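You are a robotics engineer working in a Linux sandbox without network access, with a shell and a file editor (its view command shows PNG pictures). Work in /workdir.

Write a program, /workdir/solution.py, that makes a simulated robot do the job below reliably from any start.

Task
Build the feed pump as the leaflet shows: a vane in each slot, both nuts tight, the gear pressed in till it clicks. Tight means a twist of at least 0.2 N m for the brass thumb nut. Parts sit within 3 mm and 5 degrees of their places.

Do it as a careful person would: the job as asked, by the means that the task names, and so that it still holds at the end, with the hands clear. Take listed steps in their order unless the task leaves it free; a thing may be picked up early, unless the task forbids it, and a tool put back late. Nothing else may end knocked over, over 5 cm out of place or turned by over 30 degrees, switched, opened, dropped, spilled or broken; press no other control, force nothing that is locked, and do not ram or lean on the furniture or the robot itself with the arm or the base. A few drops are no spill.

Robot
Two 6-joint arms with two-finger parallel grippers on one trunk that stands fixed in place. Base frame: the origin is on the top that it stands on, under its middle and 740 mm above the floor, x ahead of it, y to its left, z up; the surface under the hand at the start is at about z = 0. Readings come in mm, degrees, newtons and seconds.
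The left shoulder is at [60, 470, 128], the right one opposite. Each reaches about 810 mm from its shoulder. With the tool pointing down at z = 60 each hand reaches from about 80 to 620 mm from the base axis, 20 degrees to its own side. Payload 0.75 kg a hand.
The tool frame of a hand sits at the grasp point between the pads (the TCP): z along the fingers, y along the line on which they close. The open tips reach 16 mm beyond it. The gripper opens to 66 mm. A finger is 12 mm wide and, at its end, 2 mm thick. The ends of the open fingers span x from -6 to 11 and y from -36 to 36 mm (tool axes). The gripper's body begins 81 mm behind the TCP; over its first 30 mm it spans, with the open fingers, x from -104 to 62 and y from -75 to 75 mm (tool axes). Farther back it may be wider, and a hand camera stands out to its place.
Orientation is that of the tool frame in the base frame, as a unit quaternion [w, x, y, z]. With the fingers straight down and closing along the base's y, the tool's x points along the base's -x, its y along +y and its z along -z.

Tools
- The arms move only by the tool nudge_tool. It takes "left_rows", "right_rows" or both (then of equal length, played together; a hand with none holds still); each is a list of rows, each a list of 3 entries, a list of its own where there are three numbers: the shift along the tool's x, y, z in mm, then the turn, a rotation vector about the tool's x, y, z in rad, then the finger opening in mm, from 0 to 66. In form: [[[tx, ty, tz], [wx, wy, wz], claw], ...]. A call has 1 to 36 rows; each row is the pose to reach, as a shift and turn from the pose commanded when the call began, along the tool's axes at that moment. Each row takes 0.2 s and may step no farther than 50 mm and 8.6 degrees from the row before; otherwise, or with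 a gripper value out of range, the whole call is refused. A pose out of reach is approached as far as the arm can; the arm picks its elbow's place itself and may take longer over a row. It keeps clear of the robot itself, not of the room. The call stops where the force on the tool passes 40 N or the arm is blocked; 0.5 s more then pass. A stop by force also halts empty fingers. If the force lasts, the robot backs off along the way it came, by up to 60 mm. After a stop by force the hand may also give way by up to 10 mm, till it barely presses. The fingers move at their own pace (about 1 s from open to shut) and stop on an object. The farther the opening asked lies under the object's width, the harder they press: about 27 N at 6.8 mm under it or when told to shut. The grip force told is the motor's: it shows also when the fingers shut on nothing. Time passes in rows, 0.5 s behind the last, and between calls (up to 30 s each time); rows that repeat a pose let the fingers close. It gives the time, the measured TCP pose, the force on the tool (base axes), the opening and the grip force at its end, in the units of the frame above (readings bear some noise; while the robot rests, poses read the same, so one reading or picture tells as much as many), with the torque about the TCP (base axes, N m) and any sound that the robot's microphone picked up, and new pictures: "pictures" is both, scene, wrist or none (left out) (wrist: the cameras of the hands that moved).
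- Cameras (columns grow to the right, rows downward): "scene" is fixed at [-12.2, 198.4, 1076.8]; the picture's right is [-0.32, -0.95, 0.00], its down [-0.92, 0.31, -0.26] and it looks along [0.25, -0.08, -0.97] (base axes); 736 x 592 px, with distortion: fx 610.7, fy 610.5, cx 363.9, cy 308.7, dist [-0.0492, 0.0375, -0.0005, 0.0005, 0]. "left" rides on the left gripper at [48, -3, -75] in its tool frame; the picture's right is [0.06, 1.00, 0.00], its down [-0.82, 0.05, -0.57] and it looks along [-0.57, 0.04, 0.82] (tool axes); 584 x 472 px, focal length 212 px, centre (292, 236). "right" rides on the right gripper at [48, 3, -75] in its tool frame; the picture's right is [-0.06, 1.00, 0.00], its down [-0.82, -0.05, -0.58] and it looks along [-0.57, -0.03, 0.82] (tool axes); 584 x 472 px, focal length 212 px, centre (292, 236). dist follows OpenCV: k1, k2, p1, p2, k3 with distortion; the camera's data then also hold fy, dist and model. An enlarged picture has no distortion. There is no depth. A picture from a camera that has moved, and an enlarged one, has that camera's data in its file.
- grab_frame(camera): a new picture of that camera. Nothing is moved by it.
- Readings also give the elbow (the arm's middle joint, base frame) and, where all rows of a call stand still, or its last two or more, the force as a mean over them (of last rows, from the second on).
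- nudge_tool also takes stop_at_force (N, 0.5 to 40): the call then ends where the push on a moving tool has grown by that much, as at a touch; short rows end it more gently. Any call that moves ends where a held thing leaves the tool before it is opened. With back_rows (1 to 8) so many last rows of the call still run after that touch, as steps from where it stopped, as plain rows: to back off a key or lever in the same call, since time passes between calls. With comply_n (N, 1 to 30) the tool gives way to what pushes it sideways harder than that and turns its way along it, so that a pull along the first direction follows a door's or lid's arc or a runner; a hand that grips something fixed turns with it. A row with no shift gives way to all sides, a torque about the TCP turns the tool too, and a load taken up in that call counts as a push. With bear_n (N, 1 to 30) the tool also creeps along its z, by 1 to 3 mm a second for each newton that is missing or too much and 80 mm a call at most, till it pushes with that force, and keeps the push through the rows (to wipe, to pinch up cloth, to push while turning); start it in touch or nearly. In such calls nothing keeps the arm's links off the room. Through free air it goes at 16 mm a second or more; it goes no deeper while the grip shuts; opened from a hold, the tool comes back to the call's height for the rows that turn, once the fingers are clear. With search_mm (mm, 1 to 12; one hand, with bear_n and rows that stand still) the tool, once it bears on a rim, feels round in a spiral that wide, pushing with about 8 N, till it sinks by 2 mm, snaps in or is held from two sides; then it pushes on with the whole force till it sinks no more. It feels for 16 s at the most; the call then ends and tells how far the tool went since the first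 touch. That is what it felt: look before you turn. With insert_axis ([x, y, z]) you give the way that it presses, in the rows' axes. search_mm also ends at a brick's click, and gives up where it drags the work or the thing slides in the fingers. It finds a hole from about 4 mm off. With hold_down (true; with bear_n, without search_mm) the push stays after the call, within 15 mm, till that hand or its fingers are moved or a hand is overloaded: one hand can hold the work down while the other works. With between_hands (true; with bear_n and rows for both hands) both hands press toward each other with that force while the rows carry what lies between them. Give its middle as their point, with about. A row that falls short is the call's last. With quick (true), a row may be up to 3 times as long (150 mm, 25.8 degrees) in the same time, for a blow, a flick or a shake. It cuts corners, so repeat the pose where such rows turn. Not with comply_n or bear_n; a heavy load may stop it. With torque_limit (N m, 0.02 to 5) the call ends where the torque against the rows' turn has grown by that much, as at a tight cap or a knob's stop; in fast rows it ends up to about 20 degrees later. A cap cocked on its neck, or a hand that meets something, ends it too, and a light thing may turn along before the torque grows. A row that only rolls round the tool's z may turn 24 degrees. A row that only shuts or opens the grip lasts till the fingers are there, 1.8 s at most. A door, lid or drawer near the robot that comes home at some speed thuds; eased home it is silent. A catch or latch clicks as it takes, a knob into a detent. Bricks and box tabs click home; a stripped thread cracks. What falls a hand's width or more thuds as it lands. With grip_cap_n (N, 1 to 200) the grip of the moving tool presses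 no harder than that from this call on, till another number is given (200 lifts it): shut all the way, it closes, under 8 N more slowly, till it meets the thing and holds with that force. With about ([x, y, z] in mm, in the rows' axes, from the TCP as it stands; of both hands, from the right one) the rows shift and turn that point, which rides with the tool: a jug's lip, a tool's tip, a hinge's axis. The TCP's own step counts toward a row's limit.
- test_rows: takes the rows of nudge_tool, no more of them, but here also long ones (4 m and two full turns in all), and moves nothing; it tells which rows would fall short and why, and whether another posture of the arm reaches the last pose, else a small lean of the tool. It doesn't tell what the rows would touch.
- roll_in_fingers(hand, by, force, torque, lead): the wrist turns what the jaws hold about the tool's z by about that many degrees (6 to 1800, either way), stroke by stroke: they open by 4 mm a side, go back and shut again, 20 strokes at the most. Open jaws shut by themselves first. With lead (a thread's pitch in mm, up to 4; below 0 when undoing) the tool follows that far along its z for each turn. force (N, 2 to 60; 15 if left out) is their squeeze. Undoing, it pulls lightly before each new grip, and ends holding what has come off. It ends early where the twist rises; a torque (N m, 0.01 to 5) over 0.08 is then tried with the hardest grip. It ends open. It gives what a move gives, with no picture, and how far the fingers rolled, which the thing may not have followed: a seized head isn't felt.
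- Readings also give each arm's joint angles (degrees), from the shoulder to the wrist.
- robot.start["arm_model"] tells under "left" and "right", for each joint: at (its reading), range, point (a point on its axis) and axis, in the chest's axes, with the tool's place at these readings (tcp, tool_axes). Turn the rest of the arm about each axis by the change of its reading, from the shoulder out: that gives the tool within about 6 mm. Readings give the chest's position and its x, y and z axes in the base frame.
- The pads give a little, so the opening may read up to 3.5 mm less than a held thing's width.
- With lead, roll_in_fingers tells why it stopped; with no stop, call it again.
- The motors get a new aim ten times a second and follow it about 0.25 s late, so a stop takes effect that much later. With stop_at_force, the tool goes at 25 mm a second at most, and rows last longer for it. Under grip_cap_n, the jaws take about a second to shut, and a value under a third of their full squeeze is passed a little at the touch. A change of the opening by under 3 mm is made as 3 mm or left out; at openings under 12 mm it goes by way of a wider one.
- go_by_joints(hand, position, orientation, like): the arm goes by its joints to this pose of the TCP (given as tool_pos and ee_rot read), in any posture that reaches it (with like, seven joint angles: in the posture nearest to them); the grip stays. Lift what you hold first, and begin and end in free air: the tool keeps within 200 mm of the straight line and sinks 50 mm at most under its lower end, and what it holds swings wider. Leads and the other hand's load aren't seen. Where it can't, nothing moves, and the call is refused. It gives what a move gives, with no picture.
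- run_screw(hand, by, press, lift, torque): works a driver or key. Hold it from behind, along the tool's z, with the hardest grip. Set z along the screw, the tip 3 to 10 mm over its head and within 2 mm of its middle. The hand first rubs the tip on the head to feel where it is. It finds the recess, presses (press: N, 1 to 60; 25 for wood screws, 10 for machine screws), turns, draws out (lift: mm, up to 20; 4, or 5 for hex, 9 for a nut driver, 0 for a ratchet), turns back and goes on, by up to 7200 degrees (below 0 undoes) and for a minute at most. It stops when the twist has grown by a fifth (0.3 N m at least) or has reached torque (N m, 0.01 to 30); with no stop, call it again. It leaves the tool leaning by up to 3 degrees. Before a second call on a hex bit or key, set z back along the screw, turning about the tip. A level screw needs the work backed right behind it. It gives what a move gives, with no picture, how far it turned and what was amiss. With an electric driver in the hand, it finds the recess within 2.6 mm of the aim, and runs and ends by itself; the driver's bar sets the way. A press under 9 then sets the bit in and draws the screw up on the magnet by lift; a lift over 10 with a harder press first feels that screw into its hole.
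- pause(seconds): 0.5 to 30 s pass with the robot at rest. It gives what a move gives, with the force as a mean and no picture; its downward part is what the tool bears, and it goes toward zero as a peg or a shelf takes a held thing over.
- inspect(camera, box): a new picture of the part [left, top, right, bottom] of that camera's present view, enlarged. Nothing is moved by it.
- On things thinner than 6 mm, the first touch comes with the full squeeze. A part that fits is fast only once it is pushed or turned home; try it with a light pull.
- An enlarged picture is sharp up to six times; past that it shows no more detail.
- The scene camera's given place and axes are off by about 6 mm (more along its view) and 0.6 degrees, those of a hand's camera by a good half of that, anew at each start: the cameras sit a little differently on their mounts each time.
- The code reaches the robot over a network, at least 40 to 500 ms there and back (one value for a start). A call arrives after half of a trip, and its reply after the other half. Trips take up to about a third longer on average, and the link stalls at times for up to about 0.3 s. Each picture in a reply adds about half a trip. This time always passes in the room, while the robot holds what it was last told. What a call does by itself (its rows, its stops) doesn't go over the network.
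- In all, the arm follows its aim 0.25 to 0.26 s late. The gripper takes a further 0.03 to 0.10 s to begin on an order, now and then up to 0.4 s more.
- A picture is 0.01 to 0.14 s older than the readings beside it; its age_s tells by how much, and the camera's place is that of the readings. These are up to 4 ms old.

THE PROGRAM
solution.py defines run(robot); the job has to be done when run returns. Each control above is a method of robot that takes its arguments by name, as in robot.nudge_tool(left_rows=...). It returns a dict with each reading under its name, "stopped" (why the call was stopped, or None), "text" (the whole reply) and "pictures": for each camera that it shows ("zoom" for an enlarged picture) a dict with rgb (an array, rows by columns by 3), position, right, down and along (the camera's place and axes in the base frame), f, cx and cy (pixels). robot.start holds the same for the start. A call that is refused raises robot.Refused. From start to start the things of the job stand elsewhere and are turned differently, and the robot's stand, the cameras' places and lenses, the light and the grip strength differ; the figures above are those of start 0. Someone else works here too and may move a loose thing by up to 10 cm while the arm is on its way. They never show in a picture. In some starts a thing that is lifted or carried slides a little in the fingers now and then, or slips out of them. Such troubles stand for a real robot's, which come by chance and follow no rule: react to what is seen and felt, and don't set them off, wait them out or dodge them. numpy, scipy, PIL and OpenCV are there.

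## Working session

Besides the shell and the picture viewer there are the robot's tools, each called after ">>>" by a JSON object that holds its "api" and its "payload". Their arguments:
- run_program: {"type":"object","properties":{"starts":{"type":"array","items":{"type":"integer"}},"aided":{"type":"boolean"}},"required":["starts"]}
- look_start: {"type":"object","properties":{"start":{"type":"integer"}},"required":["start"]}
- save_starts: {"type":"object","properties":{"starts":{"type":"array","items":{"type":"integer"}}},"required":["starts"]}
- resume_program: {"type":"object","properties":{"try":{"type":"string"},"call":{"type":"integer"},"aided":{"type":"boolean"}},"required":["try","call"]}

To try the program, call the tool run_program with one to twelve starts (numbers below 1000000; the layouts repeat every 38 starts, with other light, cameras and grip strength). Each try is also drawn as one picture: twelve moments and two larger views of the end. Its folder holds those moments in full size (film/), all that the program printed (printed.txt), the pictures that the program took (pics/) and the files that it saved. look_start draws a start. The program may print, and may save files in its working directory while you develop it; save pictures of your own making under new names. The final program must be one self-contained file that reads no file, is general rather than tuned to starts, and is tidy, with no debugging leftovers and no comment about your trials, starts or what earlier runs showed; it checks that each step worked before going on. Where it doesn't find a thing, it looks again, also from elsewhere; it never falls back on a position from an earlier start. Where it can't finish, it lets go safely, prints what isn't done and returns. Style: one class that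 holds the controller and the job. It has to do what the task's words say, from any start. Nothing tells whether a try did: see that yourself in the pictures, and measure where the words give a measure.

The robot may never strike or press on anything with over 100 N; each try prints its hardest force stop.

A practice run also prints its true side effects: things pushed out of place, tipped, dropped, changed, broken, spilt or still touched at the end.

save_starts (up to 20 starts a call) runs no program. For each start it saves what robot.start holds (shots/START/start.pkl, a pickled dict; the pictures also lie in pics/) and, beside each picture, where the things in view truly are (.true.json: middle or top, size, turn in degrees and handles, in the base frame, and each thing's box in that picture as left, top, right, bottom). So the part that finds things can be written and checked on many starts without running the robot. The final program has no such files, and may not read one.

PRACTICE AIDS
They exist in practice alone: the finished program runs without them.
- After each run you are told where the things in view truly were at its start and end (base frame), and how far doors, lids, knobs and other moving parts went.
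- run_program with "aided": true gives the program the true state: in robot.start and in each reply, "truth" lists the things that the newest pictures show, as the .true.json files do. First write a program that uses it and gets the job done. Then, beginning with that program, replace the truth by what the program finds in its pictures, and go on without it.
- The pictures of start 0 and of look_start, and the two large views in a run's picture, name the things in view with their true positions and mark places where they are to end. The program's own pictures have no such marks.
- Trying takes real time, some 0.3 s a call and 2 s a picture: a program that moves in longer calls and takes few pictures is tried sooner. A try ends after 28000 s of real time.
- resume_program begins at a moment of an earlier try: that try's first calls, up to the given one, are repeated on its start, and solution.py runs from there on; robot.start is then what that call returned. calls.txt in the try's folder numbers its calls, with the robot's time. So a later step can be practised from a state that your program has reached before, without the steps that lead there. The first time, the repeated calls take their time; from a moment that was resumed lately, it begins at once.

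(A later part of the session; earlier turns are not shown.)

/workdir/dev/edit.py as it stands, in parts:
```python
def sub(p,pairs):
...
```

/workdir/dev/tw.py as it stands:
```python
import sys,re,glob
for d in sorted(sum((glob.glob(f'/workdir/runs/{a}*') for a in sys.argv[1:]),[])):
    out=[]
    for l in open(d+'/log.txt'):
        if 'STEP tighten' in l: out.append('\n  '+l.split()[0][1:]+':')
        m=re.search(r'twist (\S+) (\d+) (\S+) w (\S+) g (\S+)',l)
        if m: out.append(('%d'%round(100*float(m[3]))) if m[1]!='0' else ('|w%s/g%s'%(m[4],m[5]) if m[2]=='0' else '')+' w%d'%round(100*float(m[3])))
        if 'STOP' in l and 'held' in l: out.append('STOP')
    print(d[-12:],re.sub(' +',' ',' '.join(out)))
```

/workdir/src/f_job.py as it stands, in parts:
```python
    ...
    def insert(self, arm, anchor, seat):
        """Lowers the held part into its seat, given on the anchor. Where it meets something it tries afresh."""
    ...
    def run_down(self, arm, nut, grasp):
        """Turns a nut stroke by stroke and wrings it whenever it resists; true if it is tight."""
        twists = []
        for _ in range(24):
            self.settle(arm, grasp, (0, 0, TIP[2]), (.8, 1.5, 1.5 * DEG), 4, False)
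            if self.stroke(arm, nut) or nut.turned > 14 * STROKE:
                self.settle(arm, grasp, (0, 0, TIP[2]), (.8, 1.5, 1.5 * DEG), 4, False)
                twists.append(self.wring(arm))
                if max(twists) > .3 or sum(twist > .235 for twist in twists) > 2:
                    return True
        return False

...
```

```bash
cd /workdir && cat src/d_survey.py src/e_plan.py; cat dev/dbg.py; cat dev/exp_full.py
```

```text
    # ------------------------------------------------------------ finding the parts

    def missing(self):
        return [thing for thing in self.things if not thing.found]

    def lookouts(self, shift):
        """Poses from which the hands' cameras together see the whole table."""
        return [(arm, self.polar_pose(arm, (around + 10 * shift) * DEG, distance, 290, (lean + 5 * shift) * DEG))
                for arm in self.arms for distance, lean, directions in LOOKOUTS[arm.hand] for around in directions]

    def lookouts_over(self, place):
        stations = []
        for arm in sorted(self.arms, key=lambda arm: self.bearing(arm, place)[1]):
            around, distance = self.bearing(arm, place)
            reach = np.clip(distance, 200, 430)
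            if distance < 650:
                stations.append((arm, self.polar_pose(arm, around, reach, 290, np.arctan2(distance - reach, 300))))
        return stations

    def reach_lookout(self, arm, station):
        """Takes the hand to a lookout; false if it can't get there."""
        return (self.solve_loosely(arm, station) is not None and self.crowding(station, hand_points(OPEN)) < 5
                and self.attempt(self.travel, arm, station))

    def survey(self):
        """Looks over the whole table, to find the parts and to chart what else is there."""
        for shift in (0, 1, -1):
            for arm, station in self.lookouts(shift):
                if (self.missing() or not shift) and self.reach_lookout(arm, station):
                    arm.knows_camera = arm.knows_camera or self.calibrate_camera(arm)
                    self.views.append(self.scan(arm, False))
        self.chart()

    def search(self, thing):
        """Looks for a part where it was last, then all over the table. Failing that, it doubts the lookalikes."""
        near = np.zeros(3) if thing.last_seen is None else thing.last_seen
        if self.block.found and np.linalg.norm((near - self.place_of(self.block)[:3, 3])[:2]) < 70:
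            self.search_seats(thing)
        for shift in (0, 1, -1):
            stations = sorted(self.lookouts(shift), key=lambda station: np.linalg.norm(station[1][:3, 3] - near))
            for arm, station in self.lookouts_over(near) * (thing.last_seen is not None) + stations:
                if not thing.found and self.reach_lookout(arm, station):
                    self.scan(arm, True)
            if thing.found:
                return
            for other in self.standing():
                if other.base is None and any({other.kind, thing.kind} <= set(kinds) for kinds in LOOKALIKES):
                    self.forget(other)
        raise LookupError(f'the {thing.kind} is nowhere to be seen')

    def scan(self, arm, fallen_too):
        """Enters the missing parts that lie before the hand. The large ones calibrate it and come first."""
        self.fade_local_error(arm)
        view = self.photograph(arm)
        view.arm, view.joints = arm, arm.joints
        read_table(view)
        for thing in self.standing():
            if thing.base is None and thing.form.size > 20 and in_sight(
                    view, carry(self.place_of(thing), thing.form.corners)).mean() > .8:
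                self.measure(arm, thing, view)
                view.camera = self.tool(arm) @ arm.mount
        view.occluders, tried = [], []
        for large in (True, False):
            kinds = {thing.kind for thing in self.missing() if (SHAPES[thing.kind].size > 20) == large}
            for find in self.find_parts(arm, view, self.forms_of(sorted(kinds), fallen_too), tried):
                fit = self.identify(arm, find, fallen_too)
                if fit is not None and self.enter(arm, fit):
                    tried.append(find.mask)
            view.camera = self.tool(arm) @ arm.mount
        return view

    @staticmethod
    def forms_of(kinds, fallen_too):
        """The (kind, shape) pairs that parts of these kinds may show."""
        return [(kind, form) for kind in kinds
                for form in [SHAPES[kind], *FALLEN.get(kind, []) * (fallen_too or kind == 'vane')]]

    def unknown_spread(self, arm):
        """How far a part that is seen for the first time may be from a level pose on the table."""
        jacobian, slopes = self.true_chain(arm, arm.joints)[1], np.zeros((6, len(self.state)))
        slopes[:, arm.slot] = np.c_[jacobian, jacobian * (arm.joints - EASY_POSTURE), np.eye(6)[:, :3], np.eye(6)]
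        tilt = np.sqrt(np.diag(slopes[3:5] @ self.spread @ slopes[3:5].T).max()) + 1 * DEG
        return np.diag(np.r_[np.full(3, 2 + 150 * tilt), tilt, tilt, 8 * DEG] ** 2)

    def find_parts(self, arm, view, forms, known):
        """Fits of these shapes to what is new in the view, the most telling first."""
        taken = np.zeros_like(view.bare)
        for mask in known + [silhouette(view, thing.form, self.place_of(thing), 3) for thing in self.standing()]:
            taken |= mask
        clutter = (~view.bare & ~taken & (view.free > 0)).astype(np.uint8)
        clutter = cv2.morphologyEx(clutter, cv2.MORPH_OPEN, np.ones((3, 3), np.uint8)) > 0
        spread, fits, finds = self.unknown_spread(arm), [], []
        for kind, form in forms if clutter[::4, ::4].any() else ():
            starts = proposals(view, kind, form, REST_TOP * (kind == 'plate'), clutter)
            fits += filter(None, (recognise(view, kind, form, start, spread) for start in starts))
        for fit in sorted(fits, key=telling, reverse=True):
            fit.mask, fit.local = silhouette(view, fit.form, fit.pose), inverse(view.camera) @ fit.pose
            if taken[fit.mask].mean() < .5:
                finds.append(fit)
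                taken |= fit.mask
        return finds

    def identify(self, arm, find, fallen_too):
        """Tells from an enlarged picture which part a find is and how it lies; None if it is no part."""
        seen, spread = self.tool(arm) @ arm.mount @ find.local, self.unknown_spread(arm)
        view, fits = self.photograph(arm, surroundings(find.form, seen, 10)), []
        middle = project(view, carry(seen @ inverse(find.form.rest), (0, 0, find.form.top)))[0]
        for kind, form in self.forms_of(next(kinds for kinds in LOOKALIKES if find.kind in kinds), fallen_too):
            if form.size > 50:
                start = seen @ upright(z=find.form.top - form.top)
                starts = [start, turned_round(start)][:1 + (kind in ('plate', 'cover'))]
                tries = [best_fit(view, form, [T], spread, (5, 2.5, 1.2, .8)) for T in starts]
            else:
                cell, centre = .2 + form.size / 45, cast(view, middle, form.top)[0] * (1, 1, 0)
                count = 3 if kind == 'vane' else 1
                matches = match_shape(view, form, centre, (13, 13), all_yaws(form, cell), cell, count)
                tries = [best_fit(view, form, [T], spread, (1.5, .7)) for _, T in matches]
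            for fit in tries:
                fit.kind, fit.form = kind, form
                fit.score *= min(1, red_overlap(view, form, fit.pose) / .8) if kind == 'vane' else 1
            fits += tries
        best = max(fits, key=lambda fit: fit.score * fit.seen ** .25 + fit.core * (fit.form.size > 50))
        whole = in_sight(view, surroundings(best.form, best.pose, 4, central(best.form.edges))).all()
        return best if best.score > .52 and best.seen > .7 and whole else None

    def enter(self, arm, fit):
        """Takes a fit for a known part that is seen again, or else for a missing one."""
        foot = fit.pose @ inverse(fit.form.rest)
        for thing in self.standing():
            apart = np.linalg.norm(self.place_of(thing)[:2, 3] - fit.pose[:2, 3])
            if thing.form is fit.form and thing.base is None and apart < 45:
                turn = self.state[thing.slot[3]] - heading(foot)
                turn -= wrapped(turn, fit.form.period) if fit.form.period else 0
                spin = pose(foot[:3, 3]) @ upright(yaw=turn) @ pose(-foot[:3, 3])
                if self.absorb(arm, thing, Record(pose=spin @ fit.pose, spread=fit.spread)):
                    return True
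            if gap_to(thing.form, self.place_of(thing), carry(fit.pose, fit.form.corners.mean(0))) < 3:
                return False
        lost = [thing for thing in self.missing() if thing.kind == fit.kind]
        toppled = fit.form is not SHAPES[fit.kind] and fit.kind != 'vane'
        if not lost or toppled and self.gaps(foot[None, :3, 3])[1] < 3:
            return False
        thing = lost[0]
        on_rest = thing.kind == 'plate' and thing.last_seen is None
        height, doubt = (REST_TOP / 2, 5) if thing.kind == 'plate' and not on_rest else (REST_TOP * on_rest, .2)
        thing.form = fit.form
        self.put(thing, upright(*foot[:2, 3], height, heading(foot)) @ fit.form.rest, 80, 20 * DEG, doubt)
        thing.found = self.absorb(arm, thing, fit)
        return thing.found

    # ------------------------------------------------------------ room to move in

    def chart(self):
        """Maps where the survey saw neither bare table nor a part; what is wide and far off is the leaflet."""
        clutter = np.ones(MAP.shape[:2], bool)
        for view in self.views:
            view.camera, empty = self.true_chain(view.arm, view.joints)[0] @ view.arm.mount, view.bare.copy()
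            for thing in self.standing():
                if thing is not self.block:
                    empty |= silhouette(view, thing.form, self.place_of(thing), 7) & (view.free > 0)
            clutter &= lay_flat(view, empty.astype(np.uint8), MAP) == 0
        core = (distance_map(~clutter) > 65) & (MAP[..., 0] > 400)
        labels = cv2.connectedComponents(core.astype(np.uint8))[1]
        tall = clutter & (distance_map(np.isin(labels, labels[:, -1]) & core) < 80)
        for plate in [thing for thing in self.standing() if thing.kind == 'plate']:
            clutter |= (np.abs(carry(inverse(self.place_of(plate)), MAP)[..., :2]) < (40, 24)).all(-1)
        self.room = Record(clutter=distance_map(clutter), tall=distance_map(tall))
        self.views = []

    def gaps(self, points, but=None):
        """How far points are from the things that are certain to be there, and from the clutter."""
        x, y, z = np.moveaxis(points, -1, 0)
        solid = [np.maximum(np.hypot(x - px, y - py) - radius, z - top) for px, py, radius, top in POSTS]
        for thing in self.standing():
            T = self.place_of(thing)
            if thing is not but and np.hypot(x - T[0, 3], y - T[1, 3]).min() < thing.form.size + 70:
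                solid.append(gap_to(thing.form, T, points))
        if self.room is None:
            return np.min(solid, axis=0), np.full(x.shape, np.inf)
        cells = (points[..., :2] - MAP[0, 0, :2]).reshape(1, -1, 2) / MAP_CELL
        back = np.reshape(z, (1, -1, 1)) * (LEAFLET_SLOPE / MAP_CELL, 0)
        solid.append(np.maximum(sample(self.room.tall, cells - back).reshape(x.shape), z - LEAFLET_TOP))
        return np.min(solid, axis=0), np.maximum(sample(self.room.clutter, cells).reshape(x.shape), z - CLUTTER_TOP)

    def crowding(self, T, outline, but=None):
        """By how much a hand with this outline and pose falls short of the room that it should have."""
        points, room = carry(T, outline[:, :3]), outline[:, 3]
        solid, clutter = self.gaps(points, but)
        low = np.where(room > 10, 4, -1) - points[:, 2]
        lacks = [(room - solid, 1), (-solid, 8), (room - clutter, .5), (-4 - clutter, 3), (low, 3)]
        return sum(weight * max(0, lack.max()) for lack, weight in lacks)

    def outline(self, arm):
        """The outline of a hand with what it holds."""
        points = hand_points(self.width(arm))
        if arm.held is None:
            return points
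        return np.vstack([points, np.insert(carry(arm.grip, arm.held.form.corners), 3, 5, axis=1)])

    def crowding_along(self, arm, stations):
        outline = self.outline(arm) + (0, 0, 0, 5)
        between = [a + (b - a) * share for a, b in zip(stations, stations[1:]) for share in np.arange(.05, 1, .1)]
        return max(self.crowding(self.true_chain(arm, joints)[0], outline) for joints in between)

    # ------------------------------------------------------------ planning a move

    def pose_cost(self, arm, T, opening, thing, rise, care=.3):
        """What speaks against a pose of the hand from which it must also be able to rise.

        A stretched arm trembles, which counts as much as the move needs `care`. So do a nearly straight wrist
        and failures in a like pose.
        """
        key = (arm.hand, round(opening), rise, care, *T[:3, 3].round(), *T[:3, :3].round(2).ravel())
        if key not in self.costs:
            (around, distance), (mast_around, mast_distance) = self.bearing(arm, T[:3, 3]), self.bearing(arm, (0, 0))
            joints = self.solve(arm, T) if distance < 720 else None
            if joints is None or self.solve(arm, backed_off(T, rise), joints) is None:
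                self.costs[key] = np.inf
            else:
                lean, stretch = np.arccos(np.clip(-T[2, 2], -1, 1)) / DEG, max(0, 60 - joints[2] / DEG)
                past_mast = min(distance - mast_distance, 130 - mast_distance * abs(around - mast_around))
                failures = sum((np.abs(difference(T, failed)) < LIKE_POSE).all() for failed in arm.failures)
                self.costs[key] = (self.crowding(T, hand_points(opening), thing) + lean / 12 + joints[5] ** 2 / 5
                                   + care * stretch + max(0, 27 - abs(joints[4]) / DEG) / 2 + max(0, past_mast)
                                   + 5 * failures ** 2)
        return self.costs[key]

    @staticmethod
    def grasp_poses(kind, T, for_seat):
        """Poses of the hand on a part that lies at pose T, each with its heading and lean."""
        handling, tilt = HANDLING[kind], np.arccos(np.clip(T[2, 2], -1, 1))
        if tilt < 15 * DEG:
            point, tips = carry(T, (0, 0, handling.tips)), pose((handling.shift, 0, 0) - TIP)
            headings = heading(T) + (QUARTERS if kind == 'vane' and not for_seat else handling.grips)
            leans = (0, -10, 10, -20, 20, -35, 35)[:5 if for_seat else None]
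        else:
            point, tips = carry(T, (0, 0, MIDDLES[kind])), pose((0, 0, 4) - TIP)
            headings = ALL_ROUND if tilt > 165 * DEG else np.arctan2(T[1, 2], T[0, 2]) + BOTH_WAYS
            leans = (-41, -38, -28, -14, 0, 14, 28, 38, 46, 49)
        floor = -.5 if carry(T, SHAPES[kind].corners)[:, 2].max() < 7 else 1.5
        for yaw in headings:
            for lean in np.array(leans) * DEG:
                tool = tool_down(point, yaw, lean) @ tips
                yield raised(tool, max(0, floor - carry(tool, TIP_CORNERS)[:, 2].min())), yaw, lean

    def picks(self, thing, T, for_seat=False):
        """The ways to pick up a part that lies at pose T, the best first; fewer will do to seat it."""
        picks = []
        for tool, yaw, lean in self.grasp_poses(thing.kind, T, for_seat):
< truncated lines 251-293 >
...grid, block = MAP[::4, ::4].reshape(-1, 3), self.place_of(self.block)[:3, 3]
        room = np.min([self.gaps(grid + (0, 0, z), thing) for z in (4, 33)], axis=(0, 1))
        reach = {other.hand: np.linalg.norm(grid[:, :2] - other.points[0, :2], axis=1) for other in self.arms}
        nearest = min(self.bearing(other, block)[1] for other in self.arms)
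        builder = np.min([reach[other.hand] for other in self.arms
                          if self.bearing(other, block)[1] <= max(nearest, 500)], axis=0)
        apart = np.linalg.norm(grid - block, axis=1)
        merit = np.minimum(room, wanted) - .03 * apart - .3 * np.maximum(130 - apart, 0)
        merit -= .4 * sum(np.maximum(np.abs(distance - 380) - 130, 0) for distance in (reach[arm.hand], builder))
        usable = (room > SHAPES[thing.kind].size + 8) & (grid[:, 0] > 20) & (self.block.found | (apart > 230))
        spots = []
        while usable.any() and len(spots) < 8:
            spots.append(grid[np.where(usable, merit, -np.inf).argmax()])
            usable &= np.linalg.norm(grid - spots[-1], axis=1) > 35
        return spots

    def set_downs(self, thing, pick, turn, spot):
        """Costs and poses for setting a part down at a spot after tilting the hand by `turn`, the best first."""
        options = []
        for yaw in ALL_ROUND:
            T = tool_down((0, 0, 0), yaw, pick.lean + turn) @ pick.grip
            points = carry(T, SHAPES[thing.kind].corners)
            T = pose(spot - np.r_[points.mean(0)[:2], points[:, 2].min()]) @ T
            options.append((self.pose_cost(pick.arm, T @ inverse(pick.grip), pick.width + 10, thing, 25), T))
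        return sorted((option for option in options if option[0] < np.inf), key=lambda option: option[0])

    @staticmethod
    def rightings(pick):
        """The tilts of the hand that stand the part up or, if it is upside down, lay it on its side."""
        turns = [-pick.slant] if abs(pick.slant) < 100 * DEG else [np.pi / 2, -np.pi / 2]
        return [turn for turn in turns if -44.5 * DEG < pick.lean + turn < 52.5 * DEG]

    def cost_from(self, thing, T, seats):
        """What it will cost to go on with a part that lies at pose T."""
        if abs(T[2, 2]) > .96 and (T[2, 2] > 0 or thing.kind == 'vane'):
            plan = self.direct_plan(thing, upright(*T[:2, 3], 0, heading(T)), seats)
            return 25 if plan is None else plan.cost
        return 25 + min([pick.cost for pick in self.picks(thing, T) if self.rightings(pick)] + [50])

    def detour_plan(self, thing, seats):
        """The best way to move a part to where, and how, it can be taken further, or None."""
        T, plans = self.place_of(thing), []
        picks, tipped = self.picks(thing, T), thing.form is not SHAPES[thing.kind]
        for arm in self.arms:
            own = [pick for pick in picks if pick.arm is arm]
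            moves = [(pick, turn) for pick in own for turn in self.rightings(pick)][:4] if tipped else []
            moves += [(pick, 0) for pick in own[:4 if thing.form.size < 50 else 10]]
            for spot in self.free_spots(thing, arm, 110 if tipped else thing.form.size + 45) if moves else ():
                options = [(pick.cost + cost + 15 * (tipped and not turn), pick, place) for pick, turn in moves
                           for cost, place in self.set_downs(thing, pick, turn, spot)[:3]]
                options.sort(key=lambda option: option[0])
                for cost, pick, place in options[:3 if thing.form.period else 1]:
                    if cost + 3 < min([plan.cost for plan in plans] + [np.inf]) - 4:
                        plans.append(Record(cost=cost + self.cost_from(thing, place, seats), pick=pick, spot=place))
        return min(plans, key=lambda plan: plan.cost, default=None)

    def plan(self, things, seats):
        """The best next move for any of these like parts: to a seat if possible, else to a better place."""
        self.costs = {}
        plans = [(self.direct_plan(thing, self.place_of(thing), seats), thing)
                 for thing in things if thing.form is SHAPES[thing.kind]]
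        options = [(plan.cost, plan, thing) for plan, thing in plans if plan]
        if min([option[0] for option in options] + [np.inf]) > 13:
            plans = [(self.detour_plan(thing, seats), thing) for thing in things]
            options += [(plan.cost + 6 + 8 * thing.moves, plan, thing) for plan, thing in plans if plan]
        if not options:
            for thing in things:
                self.forget(thing)
            raise Trouble(f'there is no way to take the {things[0].kind}')
        return min(options, key=lambda option: option[0])[1:]
import sys,os,pickle,time,numpy as np,cv2,traceback
sys.path.insert(0,'/workdir')
import pump
from pump import *
np.set_printoptions(suppress=True,linewidth=220,precision=2)
KIND={'feed pump block':'block','bronze wear plate':'plate','pump liner':'liner','pump cover':'cover','pump rotor':'rotor','pump vane':'vane','brass thumb nut':'nut','drive gear':'gear'}
LOG=[None]; NFIT=[0]; FITS=[]; T0=time.time()
def log(*a):
    if LOG[0] is None: LOG[0]=open('log.txt','w')
    print(*a,file=LOG[0]); LOG[0].flush()
def d6(v): return np.r_[v[:3],v[3:]/DEG]
def fname(kind,form): return kind+('' if form is SHAPES[kind] else '~%d'%[f is form for f in FALLEN[kind]].index(True))
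def allforms(): return [f for k in SHAPES for f in [SHAPES[k]]+FALLEN.get(k,[])]
_fit=pump.best_fit
def fit_hook(view,form,starts,spread,*a,**k):
    f=_fit(view,form,starts,spread,*a,**k); FITS.append((view,form,starts,f)); return f
pump.best_fit=fit_hook
def draw(view,fits,tag):
    im=view.rgb.copy(); c=cv2.morphologyEx(view.free,cv2.MORPH_GRADIENT,np.ones((2,2),np.uint8))>0; im[c]=(0,128,255)
    for f in fits:
        if f.seen:
            for p,g in zip(f.pixels,f.found>.4): cv2.circle(im,(int(p[0]*16),int(p[1]*16)),16,(0,255,0) if g else (255,0,255),-1,cv2.LINE_AA,4)
    NFIT[0]+=1; cv2.imwrite(f'f{NFIT[0]:03d}_{tag}.jpg',im[...,::-1],[1,85]); return f'#{NFIT[0]}'
def flush_fits(tag):
    if not FITS: return ''
    view,form,start,f=max(FITS,key=lambda x:x[3].score*x[3].seen**.5); sc='/'.join(f'{x[3].score:.2f}' for x in FITS); FITS.clear()
    return f'{draw(view,[f],tag)} score {sc} seen {f.seen:.2f}'
class Link:
    def __init__(s,robot): s._r=robot; s.n=0; s.start=robot.start; s.Refused=robot.Refused; s.truth=robot.start.get('truth')
    def __getattr__(s,k):
        f=getattr(s._r,k)
        def g(**kw):
            s.n+=1; r=f(**kw)
            if r.get('truth'): s.truth=r['truth']
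            if r.get('stopped'): log('   STOP',s.n,k,r['stopped'])
            for l in r.get('text','').split('\n'):
                if 'heard' in l: log('   HEARD',s.n,k,l)
            return r
        return g
class Debug(PumpBuilder):
    def __init__(s,robot):
        super().__init__(Link(robot))
    def say(s,*a): log(f'[{s.robot.n} t{s.reply["t"]:.0f} r{time.time()-T0:.0f}]',*a)
    def calibrate_camera(s,arm):
        ok=super().calibrate_camera(arm); s.say('mount',arm.hand,ok,d6(difference(CAMERA_MOUNTS[arm.hand],arm.mount))); return ok
    def absorb(s,arm,thing,fit):
        s.inn=d6(difference(s.place_of(thing),fit.pose)); return super().absorb(arm,thing,fit)
    def twist(s,arm,opening,angle):
        r=super().twist(arm,opening,angle)
        if angle>=0: s.say('   twist',opening,round(angle/DEG),r,'w',s.width(arm),'g',s.reply[arm.hand+'_grasp_force'])
        return r
    def dip(s,arm,entry):
        r=super().dip(arm,entry); T=s.tool(arm); d=carry(T,arm.grip[:3,3])-carry(entry,arm.grip[:3,3]); u=np.array([T[0,0],T[1,0]]); u/=np.linalg.norm(u)
        s.say('DIP',arm.held.kind,bool(r),np.array([d[:2]@u,d[0]*u[1]-d[1]*u[0],d[2]]),'r',round(s.bearing(arm,T[:3,3])[1]),arm.hand[0],'out',round(float(np.cos(s.bearing(arm,T[:3,3])[0]-heading(T))),2)); return r
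    def measure(s,arm,thing,*a,**k):
        FITS.clear(); s.inn=None; ok=super().measure(arm,thing,*a,**k); x=s.state[thing.slot]
        s.say('sight',arm.hand[0],fname(thing.kind,thing.form),bool(ok),flush_fits(thing.kind),'inn',s.inn,'at',np.r_[x[:3],x[3]/DEG].round(1)); return ok
    def sight_held(s,arm,*a,**k):
        FITS.clear(); g=arm.grip; fs=[]; fit0=pump.fit_shape
        def hook(view,form,start,*a,**k):
            f=fit0(view,form,start,*a,**k); fs.append((view,f)); return f
        pump.fit_shape=hook
        try: super().sight_held(arm,*a,**k)
        finally: pump.fit_shape=fit0
        view,f=min(fs,key=lambda x:np.abs(x[1].pose-s.tool(arm)@arm.grip).max())
        s.say('held',arm.held.kind,arm.grip is not g,draw(view,[f],'held'),'score','/'.join(f'{x[1].score:.2f}' for x in fs),'ref' if a else '','change',d6(difference(g,arm.grip)),'w',s.width(arm))
    def settle(s,arm,target,point=TIP,*a,**k):
        n=s.robot.n; e0=d6(s.miss(arm,target,point)[0]); ok=super().settle(arm,target,point,*a,**k)
        s.say('settle',ok,s.robot.n-n,e0[:3],'->',d6(s.miss(arm,target,point)[0])); return ok
    def find_parts(s,arm,view,forms,known):
        r=super().find_parts(arm,view,forms,known); FITS.clear()
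        if forms: s.say('finds',arm.hand[0],draw(view,r,'scan'),[f'{fname(f.kind,f.form)} {f.score:.2f} a{f.around:.2f}' for f in r])
        return r
    def identify(s,arm,find,*a):
        FITS.clear(); r=super().identify(arm,find,*a); fs=[x[3] for x in FITS]; b=max(fs,key=lambda f:f.score*f.seen**.25)
        s.say('  ident',find.kind,'->',r and fname(r.kind,r.form),draw(FITS[0][0],[b],'id'),[f'{fname(f.kind,f.form)} {f.score:.2f}' for f in fs],f'seen {b.seen:.2f}',b.pose[:3,3].round()); FITS.clear(); return r
    def enter(s,arm,fit):
        n=len(s.missing()); s.inn=None; r=super().enter(arm,fit); s.say('  enter',fit.kind,r,'new' if len(s.missing())<n else 'old',s.inn); return r
    def chart(s):
        super().chart(); im=np.full(MAP.shape,255,np.uint8); im[s.room.clutter<0]=150; im[s.room.tall<0]=(200,80,80)
        for t in s.standing(): im[gap_to(t.form,s.place_of(t),MAP+(0,0,s.place_of(t)[2,3]+t.form.top-2))<1]=(0,0,200)
        cv2.imwrite('map.png',np.rot90(im[::-1],1)[:, :][::1])
    def plan(s,things,seats):
        t0=time.time(); p,t=super().plan(things,seats); k=p.pick
        s.say('PLAN',fname(t.kind,t.form),k.arm.hand,f'cost {p.cost:.1f} pick {k.cost:.1f} lean {k.lean/DEG:.0f} open {k.opening:.0f}','from',s.place_of(t)[:3,3].round(),'direct' if p.spot is None else ('spot',p.spot[:3,3].round(),p.spot[2,2].round(2)),f'{time.time()-t0:.1f}s'); return p,t
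    def play(s,arm,aims,**k):
        rec=dict(n=s.robot.n,hand=arm.hand,q0=arm.joints.copy(),aim0=arm.aim.copy(),aims=np.array(aims),held=arm.held and arm.held.kind,goal=getattr(s,'goal',None),free=getattr(s,'free',None),drift=arm.drift.copy(),t0=s.reply['t']); s.goal=None
        try: return super().play(arm,aims,**k)
        finally:
            rec.update(q1=arm.joints.copy(),f=s.reply[arm.hand+'_ft_force'],tq=s.reply[arm.hand+'_wrist_torque'],stop=s.reply['stopped'],t1=s.reply['t'],pos=s.reply[arm.hand+'_tool_pos'])
            with open('plays.pkl','ab') as f: pickle.dump(rec,f)
    def drive(s,arm,stations,*a,**k):
        s.goal=np.array(stations[-1]); s.free=k.get('free',True); return super().drive(arm,stations,*a,**k)
    def lower(s,arm,target,force,within,swing=None):
        n=s.robot.n; g=s.lag(arm,target); r=super().lower(arm,target,force,within,swing)
        s.say('   lower',bool(r),s.robot.n-n,f'{g:.1f} ->',d6(s.miss(arm,target,TIP)[0])[:3].round(1),s.reply[arm.hand+'_ft_force'],'swing' if swing is not None else ''); return r
    def set_fingers(s,arm,opening,**k):
        r=super().set_fingers(arm,opening,**k)
        if opening==0: s.say('closed',s.width(arm))
        return r
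    def is_seated(s,arm,thing,*a):
        r=super().is_seated(arm,thing,*a); s.say('seated',thing.kind,r); return r
    def attempt(s,step,*d):
        if step.__name__=='ready': s.count=getattr(s,'count',0)+1; s.checkpoint(f'{s.count:02d}')
        elif step.__name__!='travel': s.say('STEP',step.__name__,*[x for x in d if isinstance(x,str)])
        def wrapped_step(*d):
            try: return step(*d)
            except Exception as e: s.say('TROUBLE',repr(e)); raise
        return super().attempt(wrapped_step,*d)
    def survey(s):
        super().survey(); n=layout_of(s); s.say('RESULT layout',n,s.compare(n))
    def checkpoint(s,name):
        d={k:v for k,v in s.__dict__.items() if k!='robot'}; d['reply']={k:v for k,v in s.reply.items() if k!='pictures'}
        idx=[[f is t.form for f in allforms()].index(True) for t in s.things]
        pickle.dump((s.robot.n,NFIT[0],idx,d),open(f'cp_{name}.pkl','wb')); s.say('CHECKPOINT',name)
    def restore(s,path):
        s.robot.n,NFIT[0],idx,d=pickle.load(open(path,'rb')); s.__dict__.update(d)
        for t,i in zip(s.things,idx): t.form=allforms()[i]
        for a in s.arms: a.__dict__.setdefault('failures',[])
    @classmethod
    def resumed(c,robot,path):
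        s=c.__new__(c); s.robot=Link(robot); s.restore(path); return s
    def get(s,kind,i=0): return [t for t in s.things if t.kind==kind][i]
    def snap(s,arm,tag,points=None):
        v=s.photograph(arm,points); cv2.imwrite(f's_{tag}.jpg',v.rgb[...,::-1],[1,90])
    def true_things(s,*kinds):
        s.robot.grab_frame(camera='scene')
        for t in s.robot.truth or []:
            if KIND.get(t['name']) in kinds: s.say('   TRUE',KIND[t['name']],t['centre'],t['yaw'],'tilt',t['tilt'],t['foot_top_z'])
    def compare(s,layout):
        import json,glob
        truth={}
        for f in glob.glob(f'/workdir/shots/{layout}/pics/*.true.json'):
            for t in json.load(open(f))['things']:
                if t['name'] in KIND: truth[t['name'],tuple(t['centre'])]=t
        out=[]; errs=[]
        for t in truth.values():
            c=[(np.linalg.norm(s.state[x.slot[:2]]-t['centre'][:2]),i) for i,x in enumerate(s.things) if x.kind==KIND[t['name']] and x.found]
            d,i=min(c) if c else (999,0)
            if d>25: out.append(f"MISS {KIND[t['name']]} {t['centre']} {d:.0f}"); continue
            x=s.things[i]; errs.append(d); dy=wrapped(s.state[x.slot[3]]-t['yaw']*DEG,x.form.period) if x.form.period else 0
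            if (abs(dy)>8*DEG and t['tilt']<10) or (x.form is not SHAPES[x.kind])!=(t['tilt']>10): out.append(f"POSE {x.kind} {t['centre']} {dy/DEG:.0f} tilt {t['tilt']}")
        return f'err {np.mean(errs):.1f} {np.max(errs):.1f} '+'; '.join(out)
def layout_of(b):
    import json,glob
    best=[]
    for n in range(38):
        tr=[t for f in glob.glob(f'/workdir/shots/{n}/pics/*.true.json') for t in json.load(open(f))['things'] if t['name'] in KIND]
        best.append((sum(min([np.linalg.norm(b.state[x.slot[:2]]-t['centre'][:2]) for t in tr if KIND[t['name']]==x.kind]+[80]) for x in b.standing()),n))
    return min(best)[1]
import sys; sys.path.insert(0,'/workdir/dev')
from dbg import *
def run(robot):
    b=Debug(robot)
    try: b.build()
    except Exception: log(traceback.format_exc()); raise
    b.say('END')
```

```bash
cd /workdir && python - <<'E'
import sys; sys.path.insert(0,'dev')
from edit import sub
sub('src/f_job.py',[("sum(twist > .235 for twist in twists) > 2:","sum(twist > .19 for twist in twists) > 3:"),
('''"""Turns a nut stroke by stroke and wrings it whenever it resists; true if it is tight."""''','''"""Turns a nut stroke by stroke and wrings it whenever it resists; true if it is tight.

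        Where the pads slip, the reading stays under the peak of the twist and each wring gains a little more.
        """''')])
E
bash dev/build.sh; python dev/names.py pump dbg | grep -v -E "top|unused local"; cp dev/exp_full.py solution.py; sed -n 38,88p src/e_plan.py; python dev/tw.py 040 | head -40
```

```text
        for yaw in headings:
            for lean in np.array(leans) * DEG:
                tool = tool_down(point, yaw, lean) @ tips
                yield raised(tool, max(0, floor - carry(tool, TIP_CORNERS)[:, 2].min())), yaw, lean

    def picks(self, thing, T, for_seat=False):
        """The ways to pick up a part that lies at pose T, the best first; fewer will do to seat it."""
        picks = []
        for tool, yaw, lean in self.grasp_poses(thing.kind, T, for_seat):
            grip = inverse(tool) @ T
            width = np.ptp(carry(grip, SHAPES[thing.kind].corners)[:, 1])
            slant = np.arctan2(T[:2, 2] @ (np.cos(yaw), np.sin(yaw)), T[2, 2])
            for arm in self.arms:
                cost, opening = min((self.pose_cost(arm, tool, opening, thing, 25) + extra, opening) for opening, extra
                                    in ((min(width + 16, OPEN), 0), (min(width + 8, OPEN), 1.5)))
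                if cost < np.inf:
                    cost += 1.5 * max(0, cost - 10)
                    picks.append(Record(cost=cost, arm=arm, grip=grip, width=width, opening=opening, lean=lean,
                                        slant=wrapped(slant, np.pi if thing.kind == 'vane' else 2 * np.pi)))
        return sorted(picks, key=lambda pick: pick.cost)

    @staticmethod
    def release_height(kind, grip):
        """How far above its seat a part is let go, so that the fingertips stay off what is there."""
        handling, tips = HANDLING[kind], carry(inverse(grip), TIP_CORNERS)[:, 2].min()
        return max(handling.landing, handling.floor + .8 - handling.seat - tips)

    def seat_cost(self, thing, pick, seat):
        handling, low = HANDLING[thing.kind], self.release_height(thing.kind, pick.grip)
        T = raised(seat, low) @ inverse(pick.grip)
        cost = self.pose_cost(pick.arm, T, pick.width + handling.release, thing, round(handling.entry + 12 - low), 1.3)
        return cost + .3 * max(0, pick.lean / DEG) * (thing.kind == 'vane')

    def nut_grasp(self, nut, yaw):
        """The hand round a nut on its stud, low enough to follow it all the way down."""
        point = carry(self.place_of(self.block), (*self.state[nut.slot[:2]], HANDLING['nut'].seat + 4.5))
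        return tool_down(point, yaw) @ pose((0, 0, -TIP[2]))

    def turning_cost(self, arm, nut, yaw):
        return max(self.pose_cost(arm, self.nut_grasp(nut, yaw - turn), 36, nut, 25, .5)
                   for turn in np.linspace(0, STROKE, 13))

    def direct_plan(self, thing, T, seats):
        """The best way to take an upright part from pose T straight to one of its seats, or None."""
        plans = [Record(cost=pick.cost + self.seat_cost(thing, pick, self.place_of(anchor) @ seat), pick=pick,
                        anchor=anchor, seat=seat, spot=None)
                 for pick in self.picks(thing, T, True) for anchor, seat in seats]
        return min((plan for plan in plans if plan.cost < np.inf), key=lambda plan: plan.cost, default=None)

    def free_spots(self, thing, arm, wanted):
        """Places within the arm's reach to set a part down, with up to `wanted` mm of room round them."""
040_start115 
 427: 4 0 0 4 1 5 4 7 3 3 2 2 3 4 2 6 0 3 9 3 3 2 4 3 2 3 1 6 8 19 |w25.0/g22.3 w1 w17 w8 w16 w16 w16 w18 w17 w12 w13 17 |w25.0/g22.3 w2 w18 w14 w9 w13 w23 w20 w19 w16 w7 9 12 |w24.7/g22.4 w3 w16 w16 w11 w14 w15 w20 w20 w15 w13 10 |w24.7/g22.2 w0 w22 w25 w12 w16 w25 w5 w15 w21 w9 12 |w24.7/g22.3 w3 w16 w23 w13 w18 w16 w20 w13 w20 w21 15 |w24.7/g21.5 w-3 w18 w23 w20 w13 w14 w23 w19 w14 w23 6 14 |w24.7/g21.9 w2 w14 w21 w3 w13 w15 w13 w3 w18 w24 11 |w24.7/g22.3 w0 w17 w17 w18 w17 w16 w16 w19 w20 w23 13 |w24.4/g21.9 w-5 w16 w17 w22 w13 w14 w21 w13 w14 w11 3 12 
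 611: 12 |w24.7/g22.6 w-1 w20 w20 w18 w8 w9 w23 w24 w19 w19 11 |w24.7/g21.8 w1 w18 w23 w19 w12 w13 w18 w26 w23 w24 10 |w24.7/g21.9 w-2 w18 w24 w21 w15 w11 w14 w21 w26 w22 
 694: 4 6 2 4 6 2 3 2 5 7 -1 5 7 3 1 1 5 6 -2 5 1 7 2 4 2 0 4 7 11 |w24.7/g22.5 w-3 w9 w15 w14 w20 w22 w15 w17 w17 w17 16 |w25.0/g22.7 w-1 w18 w18 w9 w16 w19 w19 w17 w16 w9 10 |w24.7/g21.9 w2 w22 w18 w15 w11 w18 w19 w23 w17 w19 12 |w24.7/g21.7 w4 w25 w19 w17 w13 w14 w14 w21 w19 w17 9 8 14 |w24.7/g22.2 w3 w23 w20 w17 w14 w7 w15 w20 w19 w18 5 12 |w24.7/g22.5 w0 w23 w27 w18 w17 w15 w16 w19 w24 w21 8 15 |w24.7/g21.5 w-6 w18 w23 w23 w26 w15 w21 w21 w15 w16
040_start116 
 503: -4 3 4 4 -1 1 8 3 0 4 3 6 5 7 6 5 3 6 2 0 0 2 6 7 5 4 2 -1 2 4 8 7 16 |w24.5/g30.1 w-2 w16 w22 w24 w29 w28 w24 w11 w23 w28 21 |w24.5/g30.6 w3 w22 w14 w14 w17 w34 
 617: 2 4 5 1 4 5 2 4 -1 0 0 2 5 2 4 0 2 2 2 9 5 4 5 7 2 2 -1 1 10 |w24.8/g31.2 w7 w16 w17 w24 w26 w27 w20 w18 w9 w19 18 |w24.5/g31.2 w2 w16 w18 w19 w25 w31 w24 w15 w20 w28
040_start119 
 462: 2 11 |w24.5/g32.9 w3 w4 w3 w3 w2 w2 w5 w1 w5 w6 5 2 2 4 2 0 1 5 5 4 5 5 -1 5 5 6 6 3 6 3 8 3 3 0 2 13 |w24.5/g33.3 w-1 w14 w11 w22 w24 w25 w27 w29 w27 w20 12 |w24.5/g33.1 w-4 w20 w30 w28 w18 w17 w16 w26 w36 
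 588: 6 3 5 1 3 2 4 0 2 9 6 1 6 5 2 2 5 6 -1 3 3 7 4 4 5 1 2 2 16 |w24.8/g33.4 w1 w18 w16 w14 w11 w21 w18 w24 w24 w21 17 |w24.5/g32.7 w-1 w24 w29 w29 w32
```

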